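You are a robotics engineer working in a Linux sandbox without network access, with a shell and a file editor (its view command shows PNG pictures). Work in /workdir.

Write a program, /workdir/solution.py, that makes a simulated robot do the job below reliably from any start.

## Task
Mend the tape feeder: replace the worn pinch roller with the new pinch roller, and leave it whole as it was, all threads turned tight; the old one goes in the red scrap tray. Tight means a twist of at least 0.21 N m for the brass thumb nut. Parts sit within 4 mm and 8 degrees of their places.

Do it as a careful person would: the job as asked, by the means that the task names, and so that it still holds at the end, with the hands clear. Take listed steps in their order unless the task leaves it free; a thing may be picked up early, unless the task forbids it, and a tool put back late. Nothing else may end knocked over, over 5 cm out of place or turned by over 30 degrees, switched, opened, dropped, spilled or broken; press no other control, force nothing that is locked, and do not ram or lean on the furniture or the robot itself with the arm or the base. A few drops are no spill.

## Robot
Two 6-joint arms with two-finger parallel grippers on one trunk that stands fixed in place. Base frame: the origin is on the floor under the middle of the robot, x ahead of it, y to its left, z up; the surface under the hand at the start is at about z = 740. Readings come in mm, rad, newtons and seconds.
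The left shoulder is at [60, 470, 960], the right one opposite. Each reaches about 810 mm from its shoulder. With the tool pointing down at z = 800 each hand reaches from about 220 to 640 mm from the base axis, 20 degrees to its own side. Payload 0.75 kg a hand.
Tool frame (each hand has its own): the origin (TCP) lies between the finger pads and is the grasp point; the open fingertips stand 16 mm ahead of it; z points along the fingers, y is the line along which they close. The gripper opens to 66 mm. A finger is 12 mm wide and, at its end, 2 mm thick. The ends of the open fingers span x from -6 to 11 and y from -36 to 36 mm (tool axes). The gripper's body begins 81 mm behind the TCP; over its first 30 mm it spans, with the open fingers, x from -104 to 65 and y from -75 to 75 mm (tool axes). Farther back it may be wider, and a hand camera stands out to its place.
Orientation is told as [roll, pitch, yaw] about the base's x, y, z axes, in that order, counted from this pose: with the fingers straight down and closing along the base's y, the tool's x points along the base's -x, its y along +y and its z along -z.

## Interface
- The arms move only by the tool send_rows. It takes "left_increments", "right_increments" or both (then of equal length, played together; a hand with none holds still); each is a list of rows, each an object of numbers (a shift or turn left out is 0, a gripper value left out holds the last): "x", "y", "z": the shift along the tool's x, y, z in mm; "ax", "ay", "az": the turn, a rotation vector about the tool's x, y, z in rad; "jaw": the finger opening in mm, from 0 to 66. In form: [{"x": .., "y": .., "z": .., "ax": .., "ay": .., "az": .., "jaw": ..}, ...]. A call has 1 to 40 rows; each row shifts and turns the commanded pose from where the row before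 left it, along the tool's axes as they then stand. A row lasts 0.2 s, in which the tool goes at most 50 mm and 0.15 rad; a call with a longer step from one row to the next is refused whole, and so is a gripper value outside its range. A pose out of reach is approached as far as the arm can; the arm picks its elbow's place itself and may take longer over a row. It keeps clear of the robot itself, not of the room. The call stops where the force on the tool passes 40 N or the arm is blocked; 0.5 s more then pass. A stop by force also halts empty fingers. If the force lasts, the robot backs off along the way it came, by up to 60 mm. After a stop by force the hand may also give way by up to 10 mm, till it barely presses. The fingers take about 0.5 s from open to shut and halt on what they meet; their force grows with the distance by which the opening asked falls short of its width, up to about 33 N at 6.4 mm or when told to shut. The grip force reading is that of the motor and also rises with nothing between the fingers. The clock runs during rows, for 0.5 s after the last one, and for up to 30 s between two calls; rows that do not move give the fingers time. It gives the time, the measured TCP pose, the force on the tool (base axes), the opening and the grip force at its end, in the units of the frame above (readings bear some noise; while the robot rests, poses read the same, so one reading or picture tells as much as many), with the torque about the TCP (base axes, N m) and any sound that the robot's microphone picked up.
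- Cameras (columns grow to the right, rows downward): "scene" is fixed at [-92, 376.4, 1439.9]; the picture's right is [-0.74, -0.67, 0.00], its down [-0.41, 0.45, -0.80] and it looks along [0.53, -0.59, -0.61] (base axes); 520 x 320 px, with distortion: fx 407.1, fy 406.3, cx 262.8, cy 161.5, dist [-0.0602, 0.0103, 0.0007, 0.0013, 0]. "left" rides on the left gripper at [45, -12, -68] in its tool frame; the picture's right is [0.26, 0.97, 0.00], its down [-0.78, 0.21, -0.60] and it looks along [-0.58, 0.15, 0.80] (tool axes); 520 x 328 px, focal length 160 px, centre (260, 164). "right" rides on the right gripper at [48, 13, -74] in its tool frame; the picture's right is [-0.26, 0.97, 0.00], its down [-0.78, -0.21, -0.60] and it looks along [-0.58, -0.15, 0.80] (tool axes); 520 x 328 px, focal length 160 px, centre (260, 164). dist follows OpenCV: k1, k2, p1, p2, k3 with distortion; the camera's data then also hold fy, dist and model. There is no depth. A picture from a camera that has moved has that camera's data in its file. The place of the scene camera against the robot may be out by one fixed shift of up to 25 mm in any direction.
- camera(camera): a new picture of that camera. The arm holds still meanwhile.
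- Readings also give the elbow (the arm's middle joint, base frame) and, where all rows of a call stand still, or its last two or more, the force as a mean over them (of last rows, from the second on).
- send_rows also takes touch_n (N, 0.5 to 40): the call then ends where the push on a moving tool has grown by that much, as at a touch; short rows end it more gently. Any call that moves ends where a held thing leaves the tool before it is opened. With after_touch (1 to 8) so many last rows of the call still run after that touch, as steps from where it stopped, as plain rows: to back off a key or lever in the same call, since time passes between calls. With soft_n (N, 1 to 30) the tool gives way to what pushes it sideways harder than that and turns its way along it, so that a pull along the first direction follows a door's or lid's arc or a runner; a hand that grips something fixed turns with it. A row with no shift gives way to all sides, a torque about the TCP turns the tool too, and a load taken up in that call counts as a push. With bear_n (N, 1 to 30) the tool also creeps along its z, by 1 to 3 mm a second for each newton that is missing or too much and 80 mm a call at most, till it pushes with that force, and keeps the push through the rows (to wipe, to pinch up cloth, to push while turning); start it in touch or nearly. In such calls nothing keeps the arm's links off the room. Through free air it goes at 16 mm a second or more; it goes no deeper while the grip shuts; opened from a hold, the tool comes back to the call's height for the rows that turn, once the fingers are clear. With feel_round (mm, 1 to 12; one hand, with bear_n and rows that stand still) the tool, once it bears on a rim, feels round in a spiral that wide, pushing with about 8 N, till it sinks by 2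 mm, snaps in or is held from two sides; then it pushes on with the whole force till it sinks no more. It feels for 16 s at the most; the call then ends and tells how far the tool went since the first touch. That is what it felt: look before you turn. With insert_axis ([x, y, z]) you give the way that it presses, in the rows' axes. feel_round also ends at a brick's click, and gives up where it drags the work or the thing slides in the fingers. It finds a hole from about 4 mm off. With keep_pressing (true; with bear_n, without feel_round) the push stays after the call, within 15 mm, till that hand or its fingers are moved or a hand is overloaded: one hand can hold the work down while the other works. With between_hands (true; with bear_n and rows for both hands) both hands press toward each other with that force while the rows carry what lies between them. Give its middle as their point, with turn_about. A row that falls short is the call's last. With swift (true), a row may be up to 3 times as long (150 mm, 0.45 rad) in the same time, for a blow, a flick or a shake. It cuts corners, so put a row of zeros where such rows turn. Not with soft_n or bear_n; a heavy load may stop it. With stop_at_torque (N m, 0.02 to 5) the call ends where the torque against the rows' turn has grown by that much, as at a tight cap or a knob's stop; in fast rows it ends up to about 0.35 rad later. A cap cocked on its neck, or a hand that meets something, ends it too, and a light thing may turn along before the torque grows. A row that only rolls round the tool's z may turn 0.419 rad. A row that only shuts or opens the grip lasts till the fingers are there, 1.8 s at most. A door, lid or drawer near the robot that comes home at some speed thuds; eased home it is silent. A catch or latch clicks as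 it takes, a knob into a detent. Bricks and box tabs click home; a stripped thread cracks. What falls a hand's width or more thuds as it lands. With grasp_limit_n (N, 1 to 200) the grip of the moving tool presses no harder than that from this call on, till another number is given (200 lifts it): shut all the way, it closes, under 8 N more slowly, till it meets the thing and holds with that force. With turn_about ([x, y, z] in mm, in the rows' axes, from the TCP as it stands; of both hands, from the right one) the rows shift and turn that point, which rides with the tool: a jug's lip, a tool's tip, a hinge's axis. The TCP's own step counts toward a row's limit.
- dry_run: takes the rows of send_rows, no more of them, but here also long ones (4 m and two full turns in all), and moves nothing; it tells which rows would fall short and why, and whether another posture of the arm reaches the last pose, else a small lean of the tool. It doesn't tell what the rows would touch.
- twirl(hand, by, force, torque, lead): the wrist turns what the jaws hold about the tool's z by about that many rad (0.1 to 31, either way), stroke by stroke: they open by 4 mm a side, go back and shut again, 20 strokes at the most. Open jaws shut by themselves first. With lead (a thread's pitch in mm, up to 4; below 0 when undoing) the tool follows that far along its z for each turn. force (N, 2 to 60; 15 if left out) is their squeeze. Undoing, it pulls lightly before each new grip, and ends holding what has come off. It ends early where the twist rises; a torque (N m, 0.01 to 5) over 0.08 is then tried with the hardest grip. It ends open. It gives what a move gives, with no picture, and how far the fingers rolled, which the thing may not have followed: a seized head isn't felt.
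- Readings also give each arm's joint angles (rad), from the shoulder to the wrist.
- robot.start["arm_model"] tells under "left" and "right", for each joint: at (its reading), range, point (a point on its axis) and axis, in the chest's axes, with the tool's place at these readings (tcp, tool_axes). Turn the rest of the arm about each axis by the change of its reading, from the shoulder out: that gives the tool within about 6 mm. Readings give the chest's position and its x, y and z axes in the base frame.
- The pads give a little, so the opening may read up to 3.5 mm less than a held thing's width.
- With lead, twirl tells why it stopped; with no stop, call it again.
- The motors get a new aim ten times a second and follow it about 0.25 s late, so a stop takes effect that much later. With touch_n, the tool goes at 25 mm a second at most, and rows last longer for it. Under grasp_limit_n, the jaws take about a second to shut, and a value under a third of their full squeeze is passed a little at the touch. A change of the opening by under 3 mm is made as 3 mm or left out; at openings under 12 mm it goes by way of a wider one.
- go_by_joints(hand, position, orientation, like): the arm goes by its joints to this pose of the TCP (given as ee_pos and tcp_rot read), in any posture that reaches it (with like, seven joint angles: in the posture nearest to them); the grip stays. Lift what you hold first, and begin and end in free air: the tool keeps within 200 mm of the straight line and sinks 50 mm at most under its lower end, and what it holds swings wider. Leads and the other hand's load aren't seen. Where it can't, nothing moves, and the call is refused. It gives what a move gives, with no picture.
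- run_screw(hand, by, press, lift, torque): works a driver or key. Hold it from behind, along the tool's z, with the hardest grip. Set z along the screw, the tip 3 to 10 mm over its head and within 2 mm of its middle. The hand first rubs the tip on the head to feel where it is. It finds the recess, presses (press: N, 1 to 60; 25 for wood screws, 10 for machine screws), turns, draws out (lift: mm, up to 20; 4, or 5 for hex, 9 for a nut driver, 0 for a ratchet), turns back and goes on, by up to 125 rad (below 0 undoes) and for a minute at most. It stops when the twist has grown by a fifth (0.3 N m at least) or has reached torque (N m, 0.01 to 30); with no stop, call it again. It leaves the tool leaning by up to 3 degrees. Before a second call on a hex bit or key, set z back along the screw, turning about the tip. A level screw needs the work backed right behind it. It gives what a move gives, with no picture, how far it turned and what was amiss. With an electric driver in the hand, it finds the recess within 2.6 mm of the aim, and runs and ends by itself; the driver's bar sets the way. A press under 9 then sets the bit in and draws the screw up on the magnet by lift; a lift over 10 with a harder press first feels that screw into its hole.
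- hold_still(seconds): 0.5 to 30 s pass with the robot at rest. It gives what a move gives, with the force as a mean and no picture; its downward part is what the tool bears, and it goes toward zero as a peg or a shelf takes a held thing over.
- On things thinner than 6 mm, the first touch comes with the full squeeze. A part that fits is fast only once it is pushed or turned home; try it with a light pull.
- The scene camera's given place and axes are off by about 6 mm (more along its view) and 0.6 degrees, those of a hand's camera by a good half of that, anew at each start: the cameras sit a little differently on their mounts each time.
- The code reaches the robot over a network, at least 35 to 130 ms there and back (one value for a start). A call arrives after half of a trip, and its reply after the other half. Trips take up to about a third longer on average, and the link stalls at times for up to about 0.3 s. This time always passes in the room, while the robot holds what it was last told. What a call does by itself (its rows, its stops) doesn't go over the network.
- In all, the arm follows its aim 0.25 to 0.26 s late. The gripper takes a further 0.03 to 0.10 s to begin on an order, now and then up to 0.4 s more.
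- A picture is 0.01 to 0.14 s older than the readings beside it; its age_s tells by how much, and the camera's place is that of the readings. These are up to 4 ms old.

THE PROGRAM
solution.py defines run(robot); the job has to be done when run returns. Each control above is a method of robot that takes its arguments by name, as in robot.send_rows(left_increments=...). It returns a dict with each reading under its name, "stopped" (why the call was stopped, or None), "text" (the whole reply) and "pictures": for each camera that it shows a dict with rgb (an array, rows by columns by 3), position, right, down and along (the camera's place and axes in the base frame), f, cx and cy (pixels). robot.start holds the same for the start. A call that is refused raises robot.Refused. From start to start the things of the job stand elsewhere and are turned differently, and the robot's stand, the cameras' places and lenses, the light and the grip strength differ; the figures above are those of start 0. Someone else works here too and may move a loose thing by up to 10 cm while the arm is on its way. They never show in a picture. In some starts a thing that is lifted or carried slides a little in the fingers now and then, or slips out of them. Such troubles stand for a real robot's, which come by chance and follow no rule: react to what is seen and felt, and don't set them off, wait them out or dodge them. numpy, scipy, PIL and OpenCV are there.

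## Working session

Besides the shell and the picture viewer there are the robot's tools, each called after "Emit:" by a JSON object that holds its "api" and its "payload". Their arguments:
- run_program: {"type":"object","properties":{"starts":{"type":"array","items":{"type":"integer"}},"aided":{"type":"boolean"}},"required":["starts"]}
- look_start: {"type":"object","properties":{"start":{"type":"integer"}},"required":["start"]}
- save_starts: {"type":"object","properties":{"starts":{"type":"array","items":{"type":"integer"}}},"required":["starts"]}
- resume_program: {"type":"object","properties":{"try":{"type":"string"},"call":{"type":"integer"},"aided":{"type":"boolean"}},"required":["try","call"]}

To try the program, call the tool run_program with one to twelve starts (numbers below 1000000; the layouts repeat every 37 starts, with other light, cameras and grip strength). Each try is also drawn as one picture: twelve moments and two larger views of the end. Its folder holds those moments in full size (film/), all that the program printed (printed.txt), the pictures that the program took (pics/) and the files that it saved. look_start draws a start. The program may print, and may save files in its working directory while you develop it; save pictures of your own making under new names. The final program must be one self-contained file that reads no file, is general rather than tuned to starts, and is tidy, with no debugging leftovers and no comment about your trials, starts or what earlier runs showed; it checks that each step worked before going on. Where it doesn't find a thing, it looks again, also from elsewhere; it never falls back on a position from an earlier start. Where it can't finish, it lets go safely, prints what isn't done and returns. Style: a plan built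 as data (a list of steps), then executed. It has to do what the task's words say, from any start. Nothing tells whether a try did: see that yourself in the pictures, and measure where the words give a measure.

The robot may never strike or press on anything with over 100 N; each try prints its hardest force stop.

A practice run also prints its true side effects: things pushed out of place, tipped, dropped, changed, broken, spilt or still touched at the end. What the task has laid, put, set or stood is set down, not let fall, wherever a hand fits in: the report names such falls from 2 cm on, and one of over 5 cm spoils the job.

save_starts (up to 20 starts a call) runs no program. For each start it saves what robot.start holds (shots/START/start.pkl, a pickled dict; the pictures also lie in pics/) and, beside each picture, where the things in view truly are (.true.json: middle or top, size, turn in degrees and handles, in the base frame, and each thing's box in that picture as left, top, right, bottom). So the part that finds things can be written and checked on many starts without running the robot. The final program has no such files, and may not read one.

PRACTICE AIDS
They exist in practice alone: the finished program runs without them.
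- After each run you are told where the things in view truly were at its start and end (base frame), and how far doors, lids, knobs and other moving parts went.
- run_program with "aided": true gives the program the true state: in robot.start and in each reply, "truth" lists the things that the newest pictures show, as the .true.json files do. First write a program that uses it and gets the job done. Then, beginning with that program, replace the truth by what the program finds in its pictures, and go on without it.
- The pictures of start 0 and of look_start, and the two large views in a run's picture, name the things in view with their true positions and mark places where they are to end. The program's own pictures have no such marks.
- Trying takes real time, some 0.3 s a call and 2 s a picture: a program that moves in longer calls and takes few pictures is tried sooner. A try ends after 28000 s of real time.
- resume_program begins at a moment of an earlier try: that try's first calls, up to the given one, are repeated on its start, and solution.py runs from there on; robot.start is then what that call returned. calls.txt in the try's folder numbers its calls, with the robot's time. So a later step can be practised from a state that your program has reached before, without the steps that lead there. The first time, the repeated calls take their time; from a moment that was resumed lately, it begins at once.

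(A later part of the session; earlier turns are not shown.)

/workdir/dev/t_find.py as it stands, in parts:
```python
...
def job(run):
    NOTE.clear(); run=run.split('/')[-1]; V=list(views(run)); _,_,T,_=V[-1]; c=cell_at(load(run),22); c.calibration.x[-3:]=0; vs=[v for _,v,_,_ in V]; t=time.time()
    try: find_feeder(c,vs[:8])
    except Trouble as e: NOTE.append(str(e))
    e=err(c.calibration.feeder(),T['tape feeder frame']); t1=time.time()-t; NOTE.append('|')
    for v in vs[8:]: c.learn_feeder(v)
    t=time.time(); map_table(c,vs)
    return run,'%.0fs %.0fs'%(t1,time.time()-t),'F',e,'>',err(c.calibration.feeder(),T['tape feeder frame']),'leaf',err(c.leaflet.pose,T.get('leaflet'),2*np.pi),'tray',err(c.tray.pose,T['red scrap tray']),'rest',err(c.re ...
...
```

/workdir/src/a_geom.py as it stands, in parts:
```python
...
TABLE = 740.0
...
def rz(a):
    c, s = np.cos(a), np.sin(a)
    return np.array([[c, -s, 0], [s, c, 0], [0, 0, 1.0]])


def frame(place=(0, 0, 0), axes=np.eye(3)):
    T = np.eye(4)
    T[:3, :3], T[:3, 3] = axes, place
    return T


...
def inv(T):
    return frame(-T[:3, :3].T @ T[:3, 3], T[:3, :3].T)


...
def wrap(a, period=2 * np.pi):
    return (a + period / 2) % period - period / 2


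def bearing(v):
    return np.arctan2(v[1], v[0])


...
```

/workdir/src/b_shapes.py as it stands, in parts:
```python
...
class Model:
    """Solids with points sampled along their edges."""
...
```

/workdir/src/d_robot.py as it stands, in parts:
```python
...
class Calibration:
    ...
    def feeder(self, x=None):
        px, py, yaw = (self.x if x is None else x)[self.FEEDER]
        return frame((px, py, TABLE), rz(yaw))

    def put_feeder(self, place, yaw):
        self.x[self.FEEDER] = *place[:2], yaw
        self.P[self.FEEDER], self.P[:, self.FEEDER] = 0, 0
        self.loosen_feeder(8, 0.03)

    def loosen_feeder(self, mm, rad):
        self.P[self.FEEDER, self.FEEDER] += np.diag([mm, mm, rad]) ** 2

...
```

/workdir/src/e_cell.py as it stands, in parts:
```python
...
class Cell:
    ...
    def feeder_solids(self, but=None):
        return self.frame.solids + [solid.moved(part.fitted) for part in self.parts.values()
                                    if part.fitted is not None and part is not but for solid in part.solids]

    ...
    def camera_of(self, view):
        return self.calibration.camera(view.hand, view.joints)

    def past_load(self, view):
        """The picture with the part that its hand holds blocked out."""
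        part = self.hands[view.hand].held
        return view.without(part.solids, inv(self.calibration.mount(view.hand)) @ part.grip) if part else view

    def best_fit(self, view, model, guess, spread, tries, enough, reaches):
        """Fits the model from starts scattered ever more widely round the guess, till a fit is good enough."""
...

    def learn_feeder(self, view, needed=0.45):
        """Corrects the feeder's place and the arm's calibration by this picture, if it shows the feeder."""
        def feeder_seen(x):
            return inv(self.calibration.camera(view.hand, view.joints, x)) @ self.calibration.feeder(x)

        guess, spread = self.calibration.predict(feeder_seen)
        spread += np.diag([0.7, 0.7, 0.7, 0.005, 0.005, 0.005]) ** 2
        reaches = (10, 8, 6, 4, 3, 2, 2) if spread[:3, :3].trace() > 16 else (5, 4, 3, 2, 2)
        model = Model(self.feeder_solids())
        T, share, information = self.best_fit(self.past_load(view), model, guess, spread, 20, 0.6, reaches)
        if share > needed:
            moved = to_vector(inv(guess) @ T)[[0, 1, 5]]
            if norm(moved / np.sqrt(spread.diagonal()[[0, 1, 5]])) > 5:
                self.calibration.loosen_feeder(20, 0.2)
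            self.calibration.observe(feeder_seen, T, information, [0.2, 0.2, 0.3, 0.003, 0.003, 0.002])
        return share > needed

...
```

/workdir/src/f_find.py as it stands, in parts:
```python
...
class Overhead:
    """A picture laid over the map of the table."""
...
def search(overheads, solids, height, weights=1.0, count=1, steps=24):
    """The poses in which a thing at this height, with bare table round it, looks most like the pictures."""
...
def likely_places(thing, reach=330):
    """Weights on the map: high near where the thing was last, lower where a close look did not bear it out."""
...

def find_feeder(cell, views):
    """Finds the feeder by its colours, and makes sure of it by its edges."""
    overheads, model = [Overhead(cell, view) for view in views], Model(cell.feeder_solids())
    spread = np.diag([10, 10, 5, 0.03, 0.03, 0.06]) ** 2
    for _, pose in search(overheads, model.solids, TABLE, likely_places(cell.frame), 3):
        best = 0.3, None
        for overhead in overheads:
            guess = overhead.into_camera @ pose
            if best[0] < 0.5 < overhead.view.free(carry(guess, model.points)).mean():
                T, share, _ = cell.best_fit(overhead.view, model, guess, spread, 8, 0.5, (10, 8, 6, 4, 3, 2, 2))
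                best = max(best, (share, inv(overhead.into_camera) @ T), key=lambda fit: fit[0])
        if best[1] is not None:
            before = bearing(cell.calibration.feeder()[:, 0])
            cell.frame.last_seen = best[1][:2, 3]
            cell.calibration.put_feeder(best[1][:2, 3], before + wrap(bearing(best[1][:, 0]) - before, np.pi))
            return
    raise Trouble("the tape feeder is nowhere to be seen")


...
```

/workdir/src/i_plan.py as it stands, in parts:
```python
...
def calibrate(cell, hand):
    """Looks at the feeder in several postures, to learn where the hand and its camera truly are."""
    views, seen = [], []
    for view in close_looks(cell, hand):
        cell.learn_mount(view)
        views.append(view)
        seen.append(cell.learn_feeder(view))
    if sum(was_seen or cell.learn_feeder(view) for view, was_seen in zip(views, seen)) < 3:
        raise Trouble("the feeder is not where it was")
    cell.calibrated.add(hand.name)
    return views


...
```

```bash
cd /workdir/src && python3 - <<'E'
import re
p='e_cell.py'; s=open(p).read()
s=s.replace('''    def learn_feeder(self, view, needed=0.45):
        """Corrects the feeder's place and the arm's calibration by this picture, if it shows the feeder."""
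''','''    def learn_feeder(self, view, hint=None, needed=0.45):
        """Corrects the feeder's place and the arm's calibration by this picture, if it shows the feeder."""
''')
s=s.replace('''        model = Model(self.feeder_solids())
        T, share, information = self.best_fit(self.past_load(view), model, guess, spread, 20, 0.6, reaches)
''','''        model, start = Model(self.feeder_solids()), guess if hint is None else inv(self.camera_of(view)) @ hint
        T, share, information = self.best_fit(self.past_load(view), model, start, spread, 20, 0.6, reaches)
''')
open(p,'w').write(s)
p='f_find.py'; s=open(p).read()
s=s.replace('''def find_feeder(cell, views):''','''def same_way_round(pose, known):
    """Of a pose and the same turned by half a turn, the one that is nearer to the known pose."""
    return pose @ frame(axes=rz(0 if pose[:2, 0] @ known[:2, 0] > 0 else np.pi))


def spot_feeder(cell, view):
    """Where the feeder's colours lie in a close picture."""
    pose = search([Overhead(cell, view)], cell.feeder_solids(), TABLE, likely_places(cell.frame, 100))[0][1]
    return same_way_round(pose, cell.calibration.feeder())


def find_feeder(cell, views):''')
s=s.replace("best = 0.3, None","best = 0.26, None")
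s=s.replace('''            before = bearing(cell.calibration.feeder()[:, 0])
            cell.frame.last_seen = best[1][:2, 3]
            cell.calibration.put_feeder(best[1][:2, 3], before + wrap(bearing(best[1][:, 0]) - before, np.pi))
''','''            cell.frame.last_seen = best[1][:2, 3]
            cell.calibration.put_feeder(same_way_round(best[1], cell.calibration.feeder()))
''')
open(p,'w').write(s)
p='d_robot.py'; s=open(p).read()
s=s.replace('''    def put_feeder(self, place, yaw):
        self.x[self.FEEDER] = *place[:2], yaw
''','''    def put_feeder(self, pose):
        self.x[self.FEEDER] = *pose[:2, 3], bearing(pose[:, 0])
''').replace("self.loosen_feeder(8, 0.03)","self.loosen_feeder(15, 0.06)")
open(p,'w').write(s)
p='i_plan.py'; s=open(p).read()
s=s.replace("seen.append(cell.learn_feeder(view))","seen.append(cell.learn_feeder(view, spot_feeder(cell, view) if sum(seen) < 2 else None))")
open(p,'w').write(s)
E
cd ../dev && sed -i 's/for v in vs\[8:\]: c.learn_feeder(v)/for hv in (vs[8:13],vs[13:]):\n        seen=[]\n        for v in hv: seen.append(c.learn_feeder(v, spot_feeder(c, v) if sum(seen) < 2 else None))\n        NOTE.append("|")/' t_find.py && time python3 t_find.py
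```

```text
015_start37 8s 4s F 19 2 >  3 0 leaf  9 1 tray  6 1 rest  5 0 roller  8 10 
     S0.47 0.28 0.43 0.43 0.56 | S0.42 0.60 S0.38 0.65 0.75 0.74 0.73 | S0.47 0.57 S0.41 0.57 0.68 0.72 0.75 | S0.64 S0.82 S0.90 S0.64
015_start38 8s 6s F 18 1 >  6 0 leaf 10 0 tray  4 0 rest  8 0 roller  7 8 
     S0.46 0.33 0.48 0.40 0.50 | S0.28 0.47 S0.28 0.53 0.69 0.59 0.49 | S0.44 0.64 S0.41 0.77 0.70 0.66 0.75 | S0.68 S0.75 S0.80 S0.64
015_start39 4s 6s F 29 5 >  1 0 leaf 13 1 tray  1 0 rest  4 0 roller  3 1 
     S0.31 0.30 0.60 | S0.18 0.16 S0.22 0.57 S0.22 0.56 0.70 0.61 | S0.28 0.61 S0.28 0.72 0.74 0.73 0.79 | S0.63 S0.70 S0.76 S0.55
015_start40 6s 5s F  4 5 >  2 1 leaf  7 0 tray  1 0 rest  5 0 roller  5 3 
     S0.39 0.44 0.44 0.18 0.39 0.59 | S0.39 0.50 S0.38 0.51 0.67 0.59 0.60 | S0.38 0.63 S0.36 0.72 0.80 0.66 0.79 | S0.69 S0.81 S0.84 S0.69
015_start41 3s 5s F 23 1 >  3 0 leaf  9 2 tray  5 0 rest  2 0 roller  4 8 
     S0.43 0.36 0.32 | S0.35 0.51 S0.36 0.68 0.64 0.74 0.70 | S0.38 0.53 S0.37 0.65 0.69 0.79 0.65 | S0.70 S0.74 S0.80 S0.51
015_start42 3s 4s F 16 1 >  9 0 leaf  3 0 tray 11 0 rest  9 0 roller  2 0 
     S0.39 0.44 0.70 | S0.32 0.53 S0.30 0.65 0.68 0.79 0.67 | S0.32 0.53 S0.31 0.61 0.64 0.70 0.61 | S0.68 S0.71 S0.87 S0.67
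015_start43 8s 5s F 17 1 >  3 0 leaf 94 1 tray  1 0 rest  5 0 roller  7 5 
     S0.50 0.39 0.35 0.40 0.43 | S0.42 0.41 S0.41 0.49 S0.38 0.60 0.57 0.54 | S0.42 0.54 S0.37 0.59 0.77 0.71 0.55 | S0.54 S0.76 S0.86 S0.65
015_start44 4s 4s F 24 2 >  0 1 leaf  6 0 tray  5 0 rest  2 0 roller  4 10 
     S0.44 0.27 0.50 | S0.22 0.39 S0.21 0.45 S0.23 0.60 0.54 0.51 | S0.39 0.66 S0.37 0.77 0.74 0.66 0.76 | S0.69 S0.76 S0.90 S0.65
015_start45 5s 5s F 37 3 >  4 0 leaf  5 1 tray  9 0 rest  7 0 roller  7 1 
     S0.40 0.26 0.26 0.30 | S0.36 0.41 S0.37 0.53 S0.35 0.48 0.46 0.54 | S0.41 0.64 S0.39 0.76 0.72 0.69 0.71 | S0.74 S0.74 S0.83 S0.53
015_start46 4s 5s F  7 1 >  1 0 leaf  4 1 tray  5 0 rest  2 0 roller  5 5 
     S0.40 0.19 0.49 0.69 | S0.41 0.59 S0.39 0.67 0.78 0.79 0.70 | S0.38 0.63 S0.37 0.78 0.70 0.69 0.78 | S0.66 S0.78 S0.85 S0.61
015_start47 6s 6s F 11 2 >  4 0 leaf  7 0 tray  6 0 rest  6 0 roller  4 5 
     S0.41 0.41 0.14 0.28 | S0.49 0.65 S0.51 0.68 0.79 0.73 0.66 | S0.41 0.48 S0.39 0.55 0.53 0.48 0.52 | S0.70 S0.76 S0.72 S0.69
015_start56 2s 7s F 17 1 >  7 0 leaf  6 0 tray 10 0 rest  5 0 roller  4 2 
     S0.45 0.66 | S0.27 0.56 S0.23 0.68 0.77 0.76 0.71 | S0.26 0.51 S0.24 0.33 S0.33 0.66 0.69 0.54 | S0.65 S0.73 S0.53 S0.70
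real	2m49.893s
user	5m27.963s
sys	0m1.528s
```

```bash
cd /workdir/src && sed -i 's/def learn_feeder(self, view, hint=None, needed=0.45)/def learn_feeder(self, view, hint=None, needed=0.38)/' e_cell.py && ./mk
```

```text
(no output)
```

Emit:
{"api": "run_program", "payload": {"starts": [0,1,2,3,4,5,6,7,8,9,10,11], "aided": true}}

```text
start 0: the program ran to its end; ended at 1040 s after 703 calls; force stops 0; side effects: none; picture: runs/016_start0/film.png
truly, at the start (base frame, mm): tape feeder frame middle [369.0, -23.0, 794.0], turned -175.0 degrees; drive roller middle [369.0, -23.0, 772.0], turned -175.0 degrees; new pinch roller middle [561.0, 120.0, 758.0], turned 80.0 degrees; pressure bridge middle [369.0, -23.0, 826.0], turned -175.0 degrees; brass thumb nut middle [438.0, -16.0, 843.0], turned -175.0 degrees; brass thumb nut middle [299.0, -30.0, 843.0], turned -175.0 degrees; worn pinch roller middle [369.0, -23.0, 806.0], turned -175.0 degrees; red scrap tray top [378.0, -266.0, 744.0], turned -1.0 degrees; roller rest middle [475.0, 150.0, 755.0], turned -90.0 degrees; red scrap tray middle [378.0, -266.0, 760.0], turned -1.0 degrees; leaflet middle [620.0, -196.0, 873.0], turned -92.0 degrees
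truly, at the end (base frame, mm): tape feeder frame middle [369.0, -23.0, 794.0], turned -175.0 degrees; drive roller middle [369.0, -23.0, 772.0], turned -175.0 degrees; new pinch roller middle [369.0, -23.0, 806.0], turned 5.0 degrees; pressure bridge middle [368.0, -24.0, 826.0], turned -175.0 degrees; brass thumb nut middle [445.0, -16.0, 851.0], turned 126.0 degrees; brass thumb nut middle [299.0, -30.0, 843.0], turned 151.0 degrees; worn pinch roller middle [381.0, -265.0, 762.0], turned 179.0 degrees; red scrap tray top [379.0, -265.0, 744.0], turned -1.0 degrees; red scrap tray middle [379.0, -265.0, 760.0], turned -1.0 degrees; square sign block middle [305.0, -620.0, 755.0], turned -104.0 degrees; aluminium spacer middle [380.0, -620.0, 751.0], turned -85.0 degrees; cotton word block middle [460.0, -615.0, 755.0], turned -84.0 degrees; size letter block middle [305.0, -700.0, 755.0], turned -10.0 degrees; thumb nut middle [380.0, -700.0, 745.0], turned 0.0 degrees; wash tub block middle [455.0, -700.0, 755.0], turned -82.0 degrees; leaflet middle [625.0, -197.0, 873.0], turned -91.0 degrees
Trying to lay the new roller in the feeder: the new pinch roller is not in its place.
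Trying to screw the second thumb nut tight: the thumb nut is not in its place.
Trying to screw the second thumb nut tight: the thumb nut is not where it was.
Trying to screw the second thumb nut tight: the thumb nut is not where it was.
Trying to screw the second thumb nut tight: the thumb nut is not in its place.
Trying to screw the second thumb nut tight: the thumb nut is not where it was.
Trying to screw the second thumb nut tight: the thumb nut is not where it was.
Not done: from screw the second thumb nut tight

start 1: the program ran to its end; ended at 1006 s after 723 calls; force stops 0; side effects: none; picture: runs/016_start1/film.png
truly, at the start (base frame, mm): tape feeder frame middle [439.0, -114.0, 794.0], turned -61.0 degrees; drive roller middle [439.0, -114.0, 772.0], turned -61.0 degrees; new pinch roller middle [596.0, 126.0, 758.0], turned -44.0 degrees; pressure bridge middle [439.0, -114.0, 826.0], turned -61.0 degrees; brass thumb nut middle [405.0, -52.0, 843.0], turned -61.0 degrees; brass thumb nut middle [473.0, -175.0, 843.0], turned -61.0 degrees; worn pinch roller middle [439.0, -114.0, 806.0], turned -61.0 degrees; red scrap tray top [465.0, -370.0, 744.0], turned -90.0 degrees; roller rest middle [475.0, 150.0, 755.0], turned -90.0 degrees; red scrap tray middle [465.0, -370.0, 760.0], turned -90.0 degrees; leaflet middle [698.0, -188.0, 873.0], turned -84.0 degrees; cotton word block middle [460.0, -615.0, 755.0], turned -84.0 degrees; aluminium spacer middle [380.0, -620.0, 751.0], turned -85.0 degrees; square sign block middle [305.0, -620.0, 755.0], turned -104.0 degrees
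truly, at the end (base frame, mm): tape feeder frame middle [439.0, -114.0, 794.0], turned -61.0 degrees; drive roller middle [439.0, -114.0, 772.0], turned -61.0 degrees; new pinch roller middle [438.0, -114.0, 806.0], turned -61.0 degrees; pressure bridge middle [438.0, -114.0, 826.0], turned -61.0 degrees; brass thumb nut middle [405.0, -53.0, 843.0], turned -125.0 degrees; brass thumb nut middle [473.0, -175.0, 843.0], turned -129.0 degrees; worn pinch roller middle [464.0, -360.0, 762.0], turned -90.0 degrees; red scrap tray top [465.0, -370.0, 744.0], turned -90.0 degrees; red scrap tray middle [465.0, -370.0, 760.0], turned -90.0 degrees; square sign block middle [305.0, -620.0, 755.0], turned -104.0 degrees; aluminium spacer middle [380.0, -620.0, 751.0], turned -85.0 degrees; cotton word block middle [460.0, -615.0, 755.0], turned -84.0 degrees; size letter block middle [305.0, -700.0, 755.0], turned -10.0 degrees; thumb nut middle [380.0, -700.0, 745.0], turned 0.0 degrees; wash tub block middle [455.0, -700.0, 755.0], turned -82.0 degrees
The feeder is mended.

start 2: the program ran to its end; ended at 956 s after 621 calls; force stops 0; side effects: none; picture: runs/016_start2/film.png
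truly, at the start (base frame, mm): tape feeder frame middle [382.0, 37.0, 794.0], turned -89.0 degrees; drive roller middle [382.0, 37.0, 772.0], turned -89.0 degrees; new pinch roller middle [369.0, 289.0, 758.0], turned -143.0 degrees; pressure bridge middle [382.0, 37.0, 826.0], turned -89.0 degrees; brass thumb nut middle [382.0, 107.0, 843.0], turned -89.0 degrees; brass thumb nut middle [383.0, -33.0, 843.0], turned -89.0 degrees; worn pinch roller middle [382.0, 37.0, 806.0], turned -89.0 degrees; red scrap tray top [515.0, -220.0, 744.0], turned -90.0 degrees; red scrap tray middle [515.0, -220.0, 760.0], turned -90.0 degrees; roller rest middle [525.0, 300.0, 755.0], turned -90.0 degrees; leaflet middle [749.0, -52.0, 873.0], turned -85.0 degrees
truly, at the end (base frame, mm): tape feeder frame middle [382.0, 37.0, 794.0], turned -89.0 degrees; drive roller middle [383.0, 37.0, 772.0], turned -89.0 degrees; new pinch roller middle [383.0, 38.0, 806.0], turned 90.0 degrees; pressure bridge middle [385.0, 421.0, 751.0], turned 0.0 degrees; brass thumb nut middle [520.0, 153.0, 746.0], turned -145.0 degrees; brass thumb nut middle [342.0, -193.0, 746.0], turned -165.0 degrees; worn pinch roller middle [514.0, -228.0, 762.0], turned 89.0 degrees; red scrap tray top [516.0, -219.0, 744.0], turned -90.0 degrees; square sign block middle [355.0, -470.0, 755.0], turned -104.0 degrees; size letter block middle [355.0, -550.0, 755.0], turned -10.0 degrees; aluminium spacer middle [430.0, -470.0, 751.0], turned -85.0 degrees; thumb nut middle [430.0, -550.0, 745.0], turned 0.0 degrees; cotton word block middle [510.0, -465.0, 755.0], turned -84.0 degrees; wash tub block middle [505.0, -550.0, 755.0], turned -82.0 degrees; roller rest middle [525.0, 300.0, 755.0], turned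 -90.0 degrees; red scrap tray middle [516.0, -219.0, 760.0], turned -90.0 degrees
Trying to lay the new roller in the feeder: the new pinch roller is not in its place.
Trying to lay the new roller in the feeder: the new pinch roller is not in its place.
Trying to lay the new roller in the feeder: the new pinch roller is not in its place.
Trying to lay the new roller in the feeder: the new pinch roller is not in its place.
Trying to lay the new roller in the feeder: the new pinch roller is not in its place.
Trying to lay the new roller in the feeder: the new pinch roller is not in its place.
Not done: from lay the new roller in the feeder

start 3: the program ran to its end; ended at 894 s after 607 calls; force stops 0; side effects: none; picture: runs/016_start3/film.png
truly, at the start (base frame, mm): tape feeder frame middle [402.0, -46.0, 794.0], turned -93.0 degrees; drive roller middle [402.0, -46.0, 772.0], turned -93.0 degrees; new pinch roller middle [330.0, 147.0, 758.0], turned 177.0 degrees; pressure bridge middle [402.0, -46.0, 826.0], turned -93.0 degrees; brass thumb nut middle [405.0, 24.0, 843.0], turned -93.0 degrees; brass thumb nut middle [399.0, -116.0, 843.0], turned -93.0 degrees; worn pinch roller middle [402.0, -46.0, 806.0], turned -93.0 degrees; red scrap tray top [465.0, -320.0, 744.0], turned -90.0 degrees; roller rest middle [475.0, 200.0, 755.0], turned -90.0 degrees; red scrap tray middle [465.0, -320.0, 760.0], turned -90.0 degrees; leaflet middle [692.0, -82.0, 873.0], turned -93.0 degrees
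truly, at the end (base frame, mm): tape feeder frame middle [402.0, -45.0, 794.0], turned -93.0 degrees; drive roller middle [401.0, -45.0, 772.0], turned -92.0 degrees; new pinch roller middle [402.0, -44.0, 806.0], turned -93.0 degrees; pressure bridge middle [295.0, -406.0, 751.0], turned -90.0 degrees; brass thumb nut middle [356.0, 270.0, 746.0], turned -178.0 degrees; brass thumb nut middle [311.0, -224.0, 746.0], turned 155.0 degrees; worn pinch roller middle [464.0, -320.0, 762.0], turned -91.0 degrees; red scrap tray top [467.0, -319.0, 744.0], turned -90.0 degrees; square sign block middle [305.0, -570.0, 755.0], turned -104.0 degrees; aluminium spacer middle [380.0, -570.0, 751.0], turned -85.0 degrees; red scrap tray middle [467.0, -319.0, 760.0], turned -90.0 degrees; cotton word block middle [460.0, -565.0, 755.0], turned -84.0 degrees; size letter block middle [305.0, -650.0, 755.0], turned -10.0 degrees; thumb nut middle [380.0, -650.0, 745.0], turned 0.0 degrees; wash tub block middle [455.0, -650.0, 755.0], turned -82.0 degrees; roller rest middle [475.0, 200.0, 755.0], turned -90.0 degrees
Trying to lay the new roller in the feeder: the left hand is held up.
Trying to lay the new roller in the feeder: the new pinch roller is not in its place.
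Trying to lay the new roller in the feeder: the new pinch roller is not in its place.
Trying to lay the new roller in the feeder: the new pinch roller is not in its place.
Trying to lay the new roller in the feeder: the new pinch roller is not in its place.
Trying to lay the new roller in the feeder: the new pinch roller is not in its place.
Not done: from lay the new roller in the feeder

start 4: the program ran to its end; ended at 1563 s after 1046 calls; force stops 0; side effects: none; picture: runs/016_start4/film.png
truly, at the start (base frame, mm): tape feeder frame middle [450.0, 92.0, 794.0], turned -84.0 degrees; drive roller middle [450.0, 92.0, 772.0], turned -84.0 degrees; new pinch roller middle [593.0, -70.0, 758.0], turned 172.0 degrees; pressure bridge middle [450.0, 92.0, 826.0], turned -84.0 degrees; brass thumb nut middle [443.0, 162.0, 843.0], turned -84.0 degrees; brass thumb nut middle [457.0, 22.0, 843.0], turned -84.0 degrees; worn pinch roller middle [450.0, 92.0, 806.0], turned -84.0 degrees; red scrap tray top [519.0, -216.0, 744.0], turned -158.0 degrees; red scrap tray middle [519.0, -216.0, 760.0], turned -158.0 degrees; roller rest middle [575.0, 150.0, 755.0], turned -90.0 degrees
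truly, at the end (base frame, mm): tape feeder frame middle [450.0, 88.0, 794.0], turned -82.0 degrees; new pinch roller middle [451.0, 88.0, 806.0], turned -82.0 degrees; pressure bridge middle [450.0, 88.0, 826.0], turned -82.0 degrees; brass thumb nut middle [460.0, 19.0, 843.0], turned 143.0 degrees; worn pinch roller middle [518.0, -215.0, 762.0], turned -158.0 degrees; red scrap tray top [521.0, -215.0, 744.0], turned -158.0 degrees; square sign block middle [405.0, -620.0, 755.0], turned -104.0 degrees; aluminium spacer middle [480.0, -620.0, 751.0], turned -85.0 degrees; size letter block middle [405.0, -700.0, 755.0], turned -10.0 degrees; red scrap tray middle [521.0, -215.0, 760.0], turned -158.0 degrees; cotton word block middle [560.0, -615.0, 755.0], turned -84.0 degrees
Trying to put the worn roller in the scrap tray: the held thing left the tool.
Trying to put the pressure bridge back: the pressure bridge is nowhere to be seen.
Trying to put the pressure bridge back: the pressure bridge is nowhere to be seen.
Trying to put the pressure bridge back: the pressure bridge is nowhere to be seen.
Trying to put the pressure bridge back: the pressure bridge is nowhere to be seen.
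The feeder is mended.

start 5: the program ran to its end; ended at 863 s after 645 calls; force stops 0; side effects: none; picture: runs/016_start5/film.png
truly, at the start (base frame, mm): tape feeder frame middle [393.0, 125.0, 794.0], turned -82.0 degrees; drive roller middle [393.0, 125.0, 772.0], turned -82.0 degrees; new pinch roller middle [538.0, 368.0, 758.0], turned 112.0 degrees; pressure bridge middle [393.0, 125.0, 826.0], turned -82.0 degrees; brass thumb nut middle [383.0, 195.0, 843.0], turned -82.0 degrees; brass thumb nut middle [402.0, 56.0, 843.0], turned -82.0 degrees; worn pinch roller middle [393.0, 125.0, 806.0], turned -82.0 degrees; red scrap tray top [515.0, -220.0, 744.0], turned -90.0 degrees; roller rest middle [421.0, 318.0, 755.0], turned -52.0 degrees; red scrap tray middle [515.0, -220.0, 760.0], turned -90.0 degrees
truly, at the end (base frame, mm): tape feeder frame middle [389.0, 126.0, 794.0], turned -83.0 degrees; drive roller middle [389.0, 126.0, 772.0], turned -83.0 degrees; new pinch roller middle [390.0, 124.0, 806.0], turned 97.0 degrees; pressure bridge middle [389.0, 125.0, 826.0], turned -83.0 degrees; brass thumb nut middle [380.0, 195.0, 843.0], turned 135.0 degrees; brass thumb nut middle [398.0, 56.0, 843.0], turned 119.0 degrees; worn pinch roller middle [513.0, -219.0, 762.0], turned 90.0 degrees; red scrap tray top [516.0, -219.0, 744.0], turned -90.0 degrees; square sign block middle [355.0, -470.0, 755.0], turned -104.0 degrees; size letter block middle [355.0, -550.0, 755.0], turned -10.0 degrees; aluminium spacer middle [430.0, -470.0, 751.0], turned -85.0 degrees; roller rest middle [421.0, 318.0, 755.0], turned -52.0 degrees; thumb nut middle [430.0, -550.0, 745.0], turned 0.0 degrees; cotton word block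 middle [510.0, -465.0, 755.0], turned -84.0 degrees; wash tub block middle [505.0, -550.0, 755.0], turned -82.0 degrees; red scrap tray middle [516.0, -219.0, 760.0], turned -90.0 degrees
The feeder is mended.

start 6: the program ran to its end; ended at 938 s after 701 calls; force stops 0; side effects: none; picture: runs/016_start6/film.png
truly, at the start (base frame, mm): tape feeder frame middle [356.0, 189.0, 794.0], turned -62.0 degrees; drive roller middle [356.0, 189.0, 772.0], turned -62.0 degrees; new pinch roller middle [509.0, 179.0, 758.0], turned 110.0 degrees; pressure bridge middle [356.0, 189.0, 826.0], turned -62.0 degrees; brass thumb nut middle [323.0, 251.0, 843.0], turned -62.0 degrees; brass thumb nut middle [389.0, 127.0, 843.0], turned -62.0 degrees; worn pinch roller middle [356.0, 189.0, 806.0], turned -62.0 degrees; red scrap tray top [515.0, -120.0, 744.0], turned -90.0 degrees; roller rest middle [525.0, 400.0, 755.0], turned -90.0 degrees; red scrap tray middle [515.0, -120.0, 760.0], turned -90.0 degrees
truly, at the end (base frame, mm): tape feeder frame middle [357.0, 189.0, 794.0], turned -62.0 degrees; drive roller middle [357.0, 189.0, 772.0], turned -62.0 degrees; new pinch roller middle [357.0, 188.0, 806.0], turned 118.0 degrees; pressure bridge middle [358.0, 189.0, 826.0], turned -62.0 degrees; brass thumb nut middle [324.0, 251.0, 843.0], turned -128.0 degrees; brass thumb nut middle [390.0, 128.0, 843.0], turned -129.0 degrees; worn pinch roller middle [516.0, -126.0, 762.0], turned 90.0 degrees; red scrap tray top [518.0, -118.0, 744.0], turned -90.0 degrees; size letter block middle [355.0, -450.0, 755.0], turned -10.0 degrees; square sign block middle [355.0, -370.0, 755.0], turned -104.0 degrees; aluminium spacer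 middle [430.0, -370.0, 751.0], turned -85.0 degrees; thumb nut middle [430.0, -450.0, 745.0], turned 0.0 degrees; wash tub block middle [505.0, -450.0, 755.0], turned -82.0 degrees; cotton word block middle [510.0, -365.0, 755.0], turned -84.0 degrees; roller rest middle [525.0, 400.0, 755.0], turned -90.0 degrees; type holder middle [435.0, -640.0, 757.0], turned -90.0 degrees
Trying to take off the pressure bridge: the held thing left the tool.
The feeder is mended.

start 7: the program ran to its end; ended at 976 s after 699 calls; force stops 0; side effects: none; picture: runs/016_start7/film.png
truly, at the start (base frame, mm): tape feeder frame middle [429.0, -84.0, 794.0], turned -77.0 degrees; drive roller middle [429.0, -84.0, 772.0], turned -77.0 degrees; new pinch roller middle [271.0, 128.0, 758.0], turned -152.0 degrees; pressure bridge middle [429.0, -84.0, 826.0], turned -77.0 degrees; brass thumb nut middle [414.0, -16.0, 843.0], turned -77.0 degrees; brass thumb nut middle [444.0, -153.0, 843.0], turned -77.0 degrees; worn pinch roller middle [429.0, -84.0, 806.0], turned -77.0 degrees; red scrap tray top [465.0, -370.0, 744.0], turned -90.0 degrees; roller rest middle [475.0, 150.0, 755.0], turned -90.0 degrees; red scrap tray middle [465.0, -370.0, 760.0], turned -90.0 degrees
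truly, at the end (base frame, mm): tape feeder frame middle [419.0, -93.0, 794.0], turned -69.0 degrees; drive roller middle [419.0, -93.0, 772.0], turned -69.0 degrees; new pinch roller middle [419.0, -92.0, 806.0], turned -69.0 degrees; pressure bridge middle [331.0, -495.0, 751.0], turned 120.0 degrees; brass thumb nut middle [311.0, -226.0, 746.0], turned -116.0 degrees; brass thumb nut middle [297.0, -330.0, 746.0], turned -110.0 degrees; worn pinch roller middle [467.0, -370.0, 762.0], turned -90.0 degrees; red scrap tray top [468.0, -368.0, 744.0], turned -90.0 degrees; red scrap tray middle [468.0, -368.0, 760.0], turned -90.0 degrees; square sign block middle [305.0, -620.0, 755.0], turned -104.0 degrees; aluminium spacer middle [380.0, -620.0, 751.0], turned -85.0 degrees; cotton word block middle [460.0, -615.0, 755.0], turned -84.0 degrees; size letter block middle [305.0, -700.0, 755.0], turned -10.0 degrees; thumb nut middle [380.0, -700.0, 745.0], turned 0.0 degrees; wash tub block middle [455.0, -700.0, 755.0], turned -82.0 degrees
Trying to take off the first thumb nut: the feeder is not where it was.
Trying to put the worn roller in the scrap tray: the held thing left the tool.
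Trying to lay the new roller in the feeder: the new pinch roller is not in its place.
Trying to lay the new roller in the feeder: the new pinch roller is not in its place.
Trying to lay the new roller in the feeder: the new pinch roller is not in its place.
Trying to lay the new roller in the feeder: the new pinch roller is not in its place.
Trying to lay the new roller in the feeder: the new pinch roller is not in its place.
Trying to lay the new roller in the feeder: the new pinch roller is not in its place.
Not done: from lay the new roller in the feeder

start 8: the program ran to its end; ended at 975 s after 580 calls; force stops 5, the hardest at 60 N; side effects: feed scrap was pushed out of place; picture: runs/016_start8/film.png
truly, at the start (base frame, mm): tape feeder frame middle [441.0, 50.0, 794.0], turned -49.0 degrees; drive roller middle [441.0, 50.0, 772.0], turned -49.0 degrees; new pinch roller middle [327.0, 341.0, 758.0], turned -128.0 degrees; pressure bridge middle [441.0, 50.0, 826.0], turned -49.0 degrees; brass thumb nut middle [395.0, 102.0, 843.0], turned -49.0 degrees; brass thumb nut middle [487.0, -3.0, 843.0], turned -49.0 degrees; worn pinch roller middle [441.0, 50.0, 806.0], turned -49.0 degrees; red scrap tray top [465.0, -170.0, 744.0], turned -90.0 degrees; red scrap tray middle [465.0, -170.0, 760.0], turned -90.0 degrees; roller rest middle [475.0, 350.0, 755.0], turned -90.0 degrees; leaflet middle [687.0, -4.0, 873.0], turned -92.0 degrees; square sign block middle [305.0, -420.0, 755.0], turned -104.0 degrees; aluminium spacer middle [380.0, -420.0, 751.0], turned -85.0 degrees; cotton word block middle [460.0, -415.0, 755.0], turned -84.0 degrees
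truly, at the end (base frame, mm): tape feeder frame middle [380.0, -109.0, 794.0], turned -114.0 degrees; drive roller middle [380.0, -110.0, 772.0], turned -114.0 degrees; new pinch roller middle [327.0, 341.0, 758.0], turned -128.0 degrees; pressure bridge middle [370.0, -105.0, 839.0], turned -106.0 degrees; brass thumb nut middle [492.0, 196.0, 746.0], turned -55.0 degrees; brass thumb nut middle [351.0, -173.0, 849.0], turned 171.0 degrees; worn pinch roller middle [380.0, -109.0, 806.0], turned -114.0 degrees; red scrap tray top [454.0, -290.0, 744.0], turned -70.0 degrees; square sign block middle [305.0, -420.0, 755.0], turned -104.0 degrees; size letter block middle [305.0, -500.0, 755.0], turned -10.0 degrees; aluminium spacer middle [380.0, -420.0, 751.0], turned -85.0 degrees; thumb nut middle [380.0, -500.0, 745.0], turned 0.0 degrees; cotton word block middle [460.0, -415.0, 755.0], turned -84.0 degrees; wash tub block middle [455.0, -500.0, 755.0], turned -82.0 degrees; roller rest middle [475.0, 350.0, 755.0], turned -90.0 degrees; red scrap tray middle [454.0, -290.0, 760.0], turned -70.0 degrees
Trying to take off the second thumb nut: the thumb nut does not come free.
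Trying to take off the second thumb nut: the feeder is not where it was.
Trying to take off the second thumb nut: the force on the tool passed its limit at 40 N (the readings are from after the stop).
Trying to take off the second thumb nut: the held thing left the tool.
Trying to take off the pressure bridge: the force on the tool passed its limit at 40 N (the readings are from after the stop).
Trying to take off the pressure bridge: the force on the tool passed its limit at 40 N (the readings are from after the stop).
Trying to take off the pressure bridge: the held thing left the tool.
Trying to put the worn roller in the scrap tray: the feeder is not where it was.
Trying to put the worn roller in the scrap tray: the force on the tool passed its limit at 60 N (the readings are from after the stop).
Trying to put the worn roller in the scrap tray: the feeder is not where it was.
Trying to put the worn roller in the scrap tray: the feeder is not where it was.
Trying to put the worn roller in the scrap tray: the feeder is not where it was.
Trying to put the worn roller in the scrap tray: the feeder is not where it was.
Not done: from put the worn roller in the scrap tray

start 9: the program ran to its end; ended at 929 s after 665 calls; force stops 0; side effects: none; picture: runs/016_start9/film.png
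truly, at the start (base frame, mm): tape feeder frame middle [411.0, -35.0, 794.0], turned -73.0 degrees; drive roller middle [411.0, -35.0, 772.0], turned -73.0 degrees; new pinch roller middle [333.0, 152.0, 758.0], turned -108.0 degrees; pressure bridge middle [411.0, -35.0, 826.0], turned -73.0 degrees; brass thumb nut middle [390.0, 32.0, 843.0], turned -73.0 degrees; brass thumb nut middle [432.0, -102.0, 843.0], turned -73.0 degrees; worn pinch roller middle [411.0, -35.0, 806.0], turned -73.0 degrees; red scrap tray top [465.0, -270.0, 744.0], turned -90.0 degrees; red scrap tray middle [465.0, -270.0, 760.0], turned -90.0 degrees; leaflet middle [670.0, -100.0, 873.0], turned -88.0 degrees; cotton word block middle [460.0, -515.0, 755.0], turned -84.0 degrees; aluminium spacer middle [380.0, -520.0, 751.0], turned -85.0 degrees; square sign block middle [305.0, -520.0, 755.0], turned -104.0 degrees; roller rest middle [475.0, 250.0, 755.0], turned -90.0 degrees; wash tub block middle [455.0, -600.0, 755.0], turned -82.0 degrees; thumb nut middle [380.0, -600.0, 745.0], turned 0.0 degrees
truly, at the end (base frame, mm): tape feeder frame middle [411.0, -35.0, 794.0], turned -73.0 degrees; drive roller middle [411.0, -36.0, 772.0], turned -73.0 degrees; new pinch roller middle [411.0, -35.0, 806.0], turned -73.0 degrees; pressure bridge middle [331.0, -390.0, 751.0], turned 120.0 degrees; brass thumb nut middle [463.0, 133.0, 746.0], turned -85.0 degrees; brass thumb nut middle [300.0, -224.0, 746.0], turned -110.0 degrees; worn pinch roller middle [459.0, -268.0, 762.0], turned -90.0 degrees; red scrap tray top [466.0, -269.0, 744.0], turned -90.0 degrees; square sign block middle [305.0, -520.0, 755.0], turned -104.0 degrees; aluminium spacer middle [380.0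, -520.0, 751.0], turned -85.0 degrees; size letter block middle [305.0, -600.0, 755.0], turned -10.0 degrees; cotton word block middle [460.0, -515.0, 755.0], turned -84.0 degrees; thumb nut middle [380.0, -600.0, 745.0], turned 0.0 degrees; red scrap tray middle [466.0, -269.0, 760.0], turned -90.0 degrees; wash tub block middle [455.0, -600.0, 755.0], turned -82.0 degrees; roller rest middle [475.0, 250.0, 755.0], turned -90.0 degrees
Trying to lay the new roller in the feeder: the new pinch roller is not in its place.
Trying to lay the new roller in the feeder: the new pinch roller is not in its place.
Trying to lay the new roller in the feeder: the new pinch roller is not in its place.
Trying to lay the new roller in the feeder: the new pinch roller is not in its place.
Trying to lay the new roller in the feeder: the new pinch roller is not in its place.
Trying to lay the new roller in the feeder: the new pinch roller is not in its place.
Not done: from lay the new roller in the feeder

start 10: the program ran to its end; ended at 1873 s after 1378 calls; force stops 0; side effects: none; picture: runs/016_start10/film.png
truly, at the start (base frame, mm): tape feeder frame middle [459.0, -77.0, 794.0], turned -140.0 degrees; drive roller middle [459.0, -77.0, 772.0], turned -140.0 degrees; new pinch roller middle [368.0, 112.0, 758.0], turned -160.0 degrees; pressure bridge middle [459.0, -77.0, 826.0], turned -140.0 degrees; brass thumb nut middle [513.0, -32.0, 843.0], turned -140.0 degrees; brass thumb nut middle [405.0, -121.0, 843.0], turned -140.0 degrees; worn pinch roller middle [459.0, -77.0, 806.0], turned -140.0 degrees; red scrap tray top [565.0, -370.0, 744.0], turned -90.0 degrees; roller rest middle [575.0, 150.0, 755.0], turned -90.0 degrees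; red scrap tray middle [565.0, -370.0, 760.0], turned -90.0 degrees; leaflet middle [733.0, -14.0, 873.0], turned -93.0 degrees
truly, at the end (base frame, mm): tape feeder frame middle [460.0, -75.0, 794.0], turned -141.0 degrees; drive roller middle [461.0, -75.0, 772.0], turned -141.0 degrees; new pinch roller middle [462.0, -75.0, 806.0], turned -141.0 degrees; pressure bridge middle [461.0, -75.0, 826.0], turned -141.0 degrees; brass thumb nut middle [515.0, -32.0, 847.0], turned 8.0 degrees; brass thumb nut middle [406.0, -119.0, 843.0], turned 97.0 degrees; worn pinch roller middle [565.0, -370.0, 762.0], turned -90.0 degrees; red scrap tray top [567.0, -369.0, 744.0], turned -90.0 degrees; square sign block middle [405.0, -620.0, 755.0], turned -104.0 degrees; aluminium spacer middle [480.0, -620.0, 751.0], turned -85.0 degrees; red scrap tray middle [567.0, -369.0, 760.0], turned -90.0 degrees; size letter block middle [405.0, -700.0, 755.0], turned -10.0 degrees; cotton word block middle [560.0, -615.0, 755.0], turned -84.0 degrees
Trying to lay the new roller in the feeder: the new pinch roller is not in its place.
Trying to lay the new roller in the feeder: the new pinch roller does not go into its place.
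Trying to lay the new roller in the feeder: the right arm could not get there.
Trying to lay the new roller in the feeder: the new pinch roller is not in its place.
Trying to lay the new roller in the feeder: the new pinch roller is not in its place.
Trying to screw the second thumb nut tight: the right hand is held up.
Trying to screw the second thumb nut tight: the right hand is held up.
Trying to screw the second thumb nut tight: the right hand is held up.
Trying to screw the second thumb nut tight: the right hand is held up.
Trying to screw the second thumb nut tight: the right hand is held up.
Trying to screw the second thumb nut tight: the right hand is held up.
Not done: from screw the second thumb nut tight

start 11: the program ran to its end; ended at 1212 s after 911 calls; force stops 0; side effects: none; picture: runs/016_start11/film.png
truly, at the start (base frame, mm): tape feeder frame middle [353.0, -165.0, 794.0], turned -92.0 degrees; drive roller middle [353.0, -165.0, 772.0], turned -92.0 degrees; new pinch roller middle [336.0, 184.0, 758.0], turned -26.0 degrees; pressure bridge middle [353.0, -165.0, 826.0], turned -92.0 degrees; brass thumb nut middle [355.0, -95.0, 843.0], turned -92.0 degrees; brass thumb nut middle [351.0, -235.0, 843.0], turned -92.0 degrees; worn pinch roller middle [353.0, -165.0, 806.0], turned -92.0 degrees; red scrap tray top [465.0, -370.0, 744.0], turned -90.0 degrees; roller rest middle [475.0, 150.0, 755.0], turned -90.0 degrees; leaflet middle [702.0, 19.0, 873.0], turned -82.0 degrees; red scrap tray middle [465.0, -370.0, 760.0], turned -90.0 degrees
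truly, at the end (base frame, mm): tape feeder frame middle [353.0, -165.0, 794.0], turned -92.0 degrees; drive roller middle [353.0, -164.0, 772.0], turned -92.0 degrees; new pinch roller middle [353.0, -165.0, 806.0], turned 88.0 degrees; pressure bridge middle [353.0, -164.0, 826.0], turned -91.0 degrees; brass thumb nut middle [355.0, -95.0, 843.0], turned -80.0 degrees; brass thumb nut middle [351.0, -235.0, 843.0], turned -106.0 degrees; worn pinch roller middle [467.0, -368.0, 762.0], turned -90.0 degrees; red scrap tray top [468.0, -368.0, 744.0], turned -90.0 degrees; red scrap tray middle [468.0, -368.0, 760.0], turned -90.0 degrees; square sign block middle [305.0, -620.0, 755.0], turned -104.0 degrees; aluminium spacer middle [380.0, -620.0, 751.0], turned -85.0 degrees; cotton word block middle [460.0, -615.0, 755.0], turned -84.0 degrees; size letter block middle [305.0, -700.0, 755.0], turned -10.0 degrees; thumb nut middle [380.0, -700.0, 745.0], turned 0.0 degrees; wash tub block middle [455.0, -700.0, 755.0], turned -82.0 degrees
Trying to lay the new roller in the feeder: the held thing left the tool.
Trying to lay the new roller in the feeder: the held thing left the tool.
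Trying to lay the new roller in the feeder: the new pinch roller is not in its place.
Trying to lay the new roller in the feeder: the new pinch roller is not in its place.
Trying to lay the new roller in the feeder: the new pinch roller is not in its place.
The feeder is mended.
```

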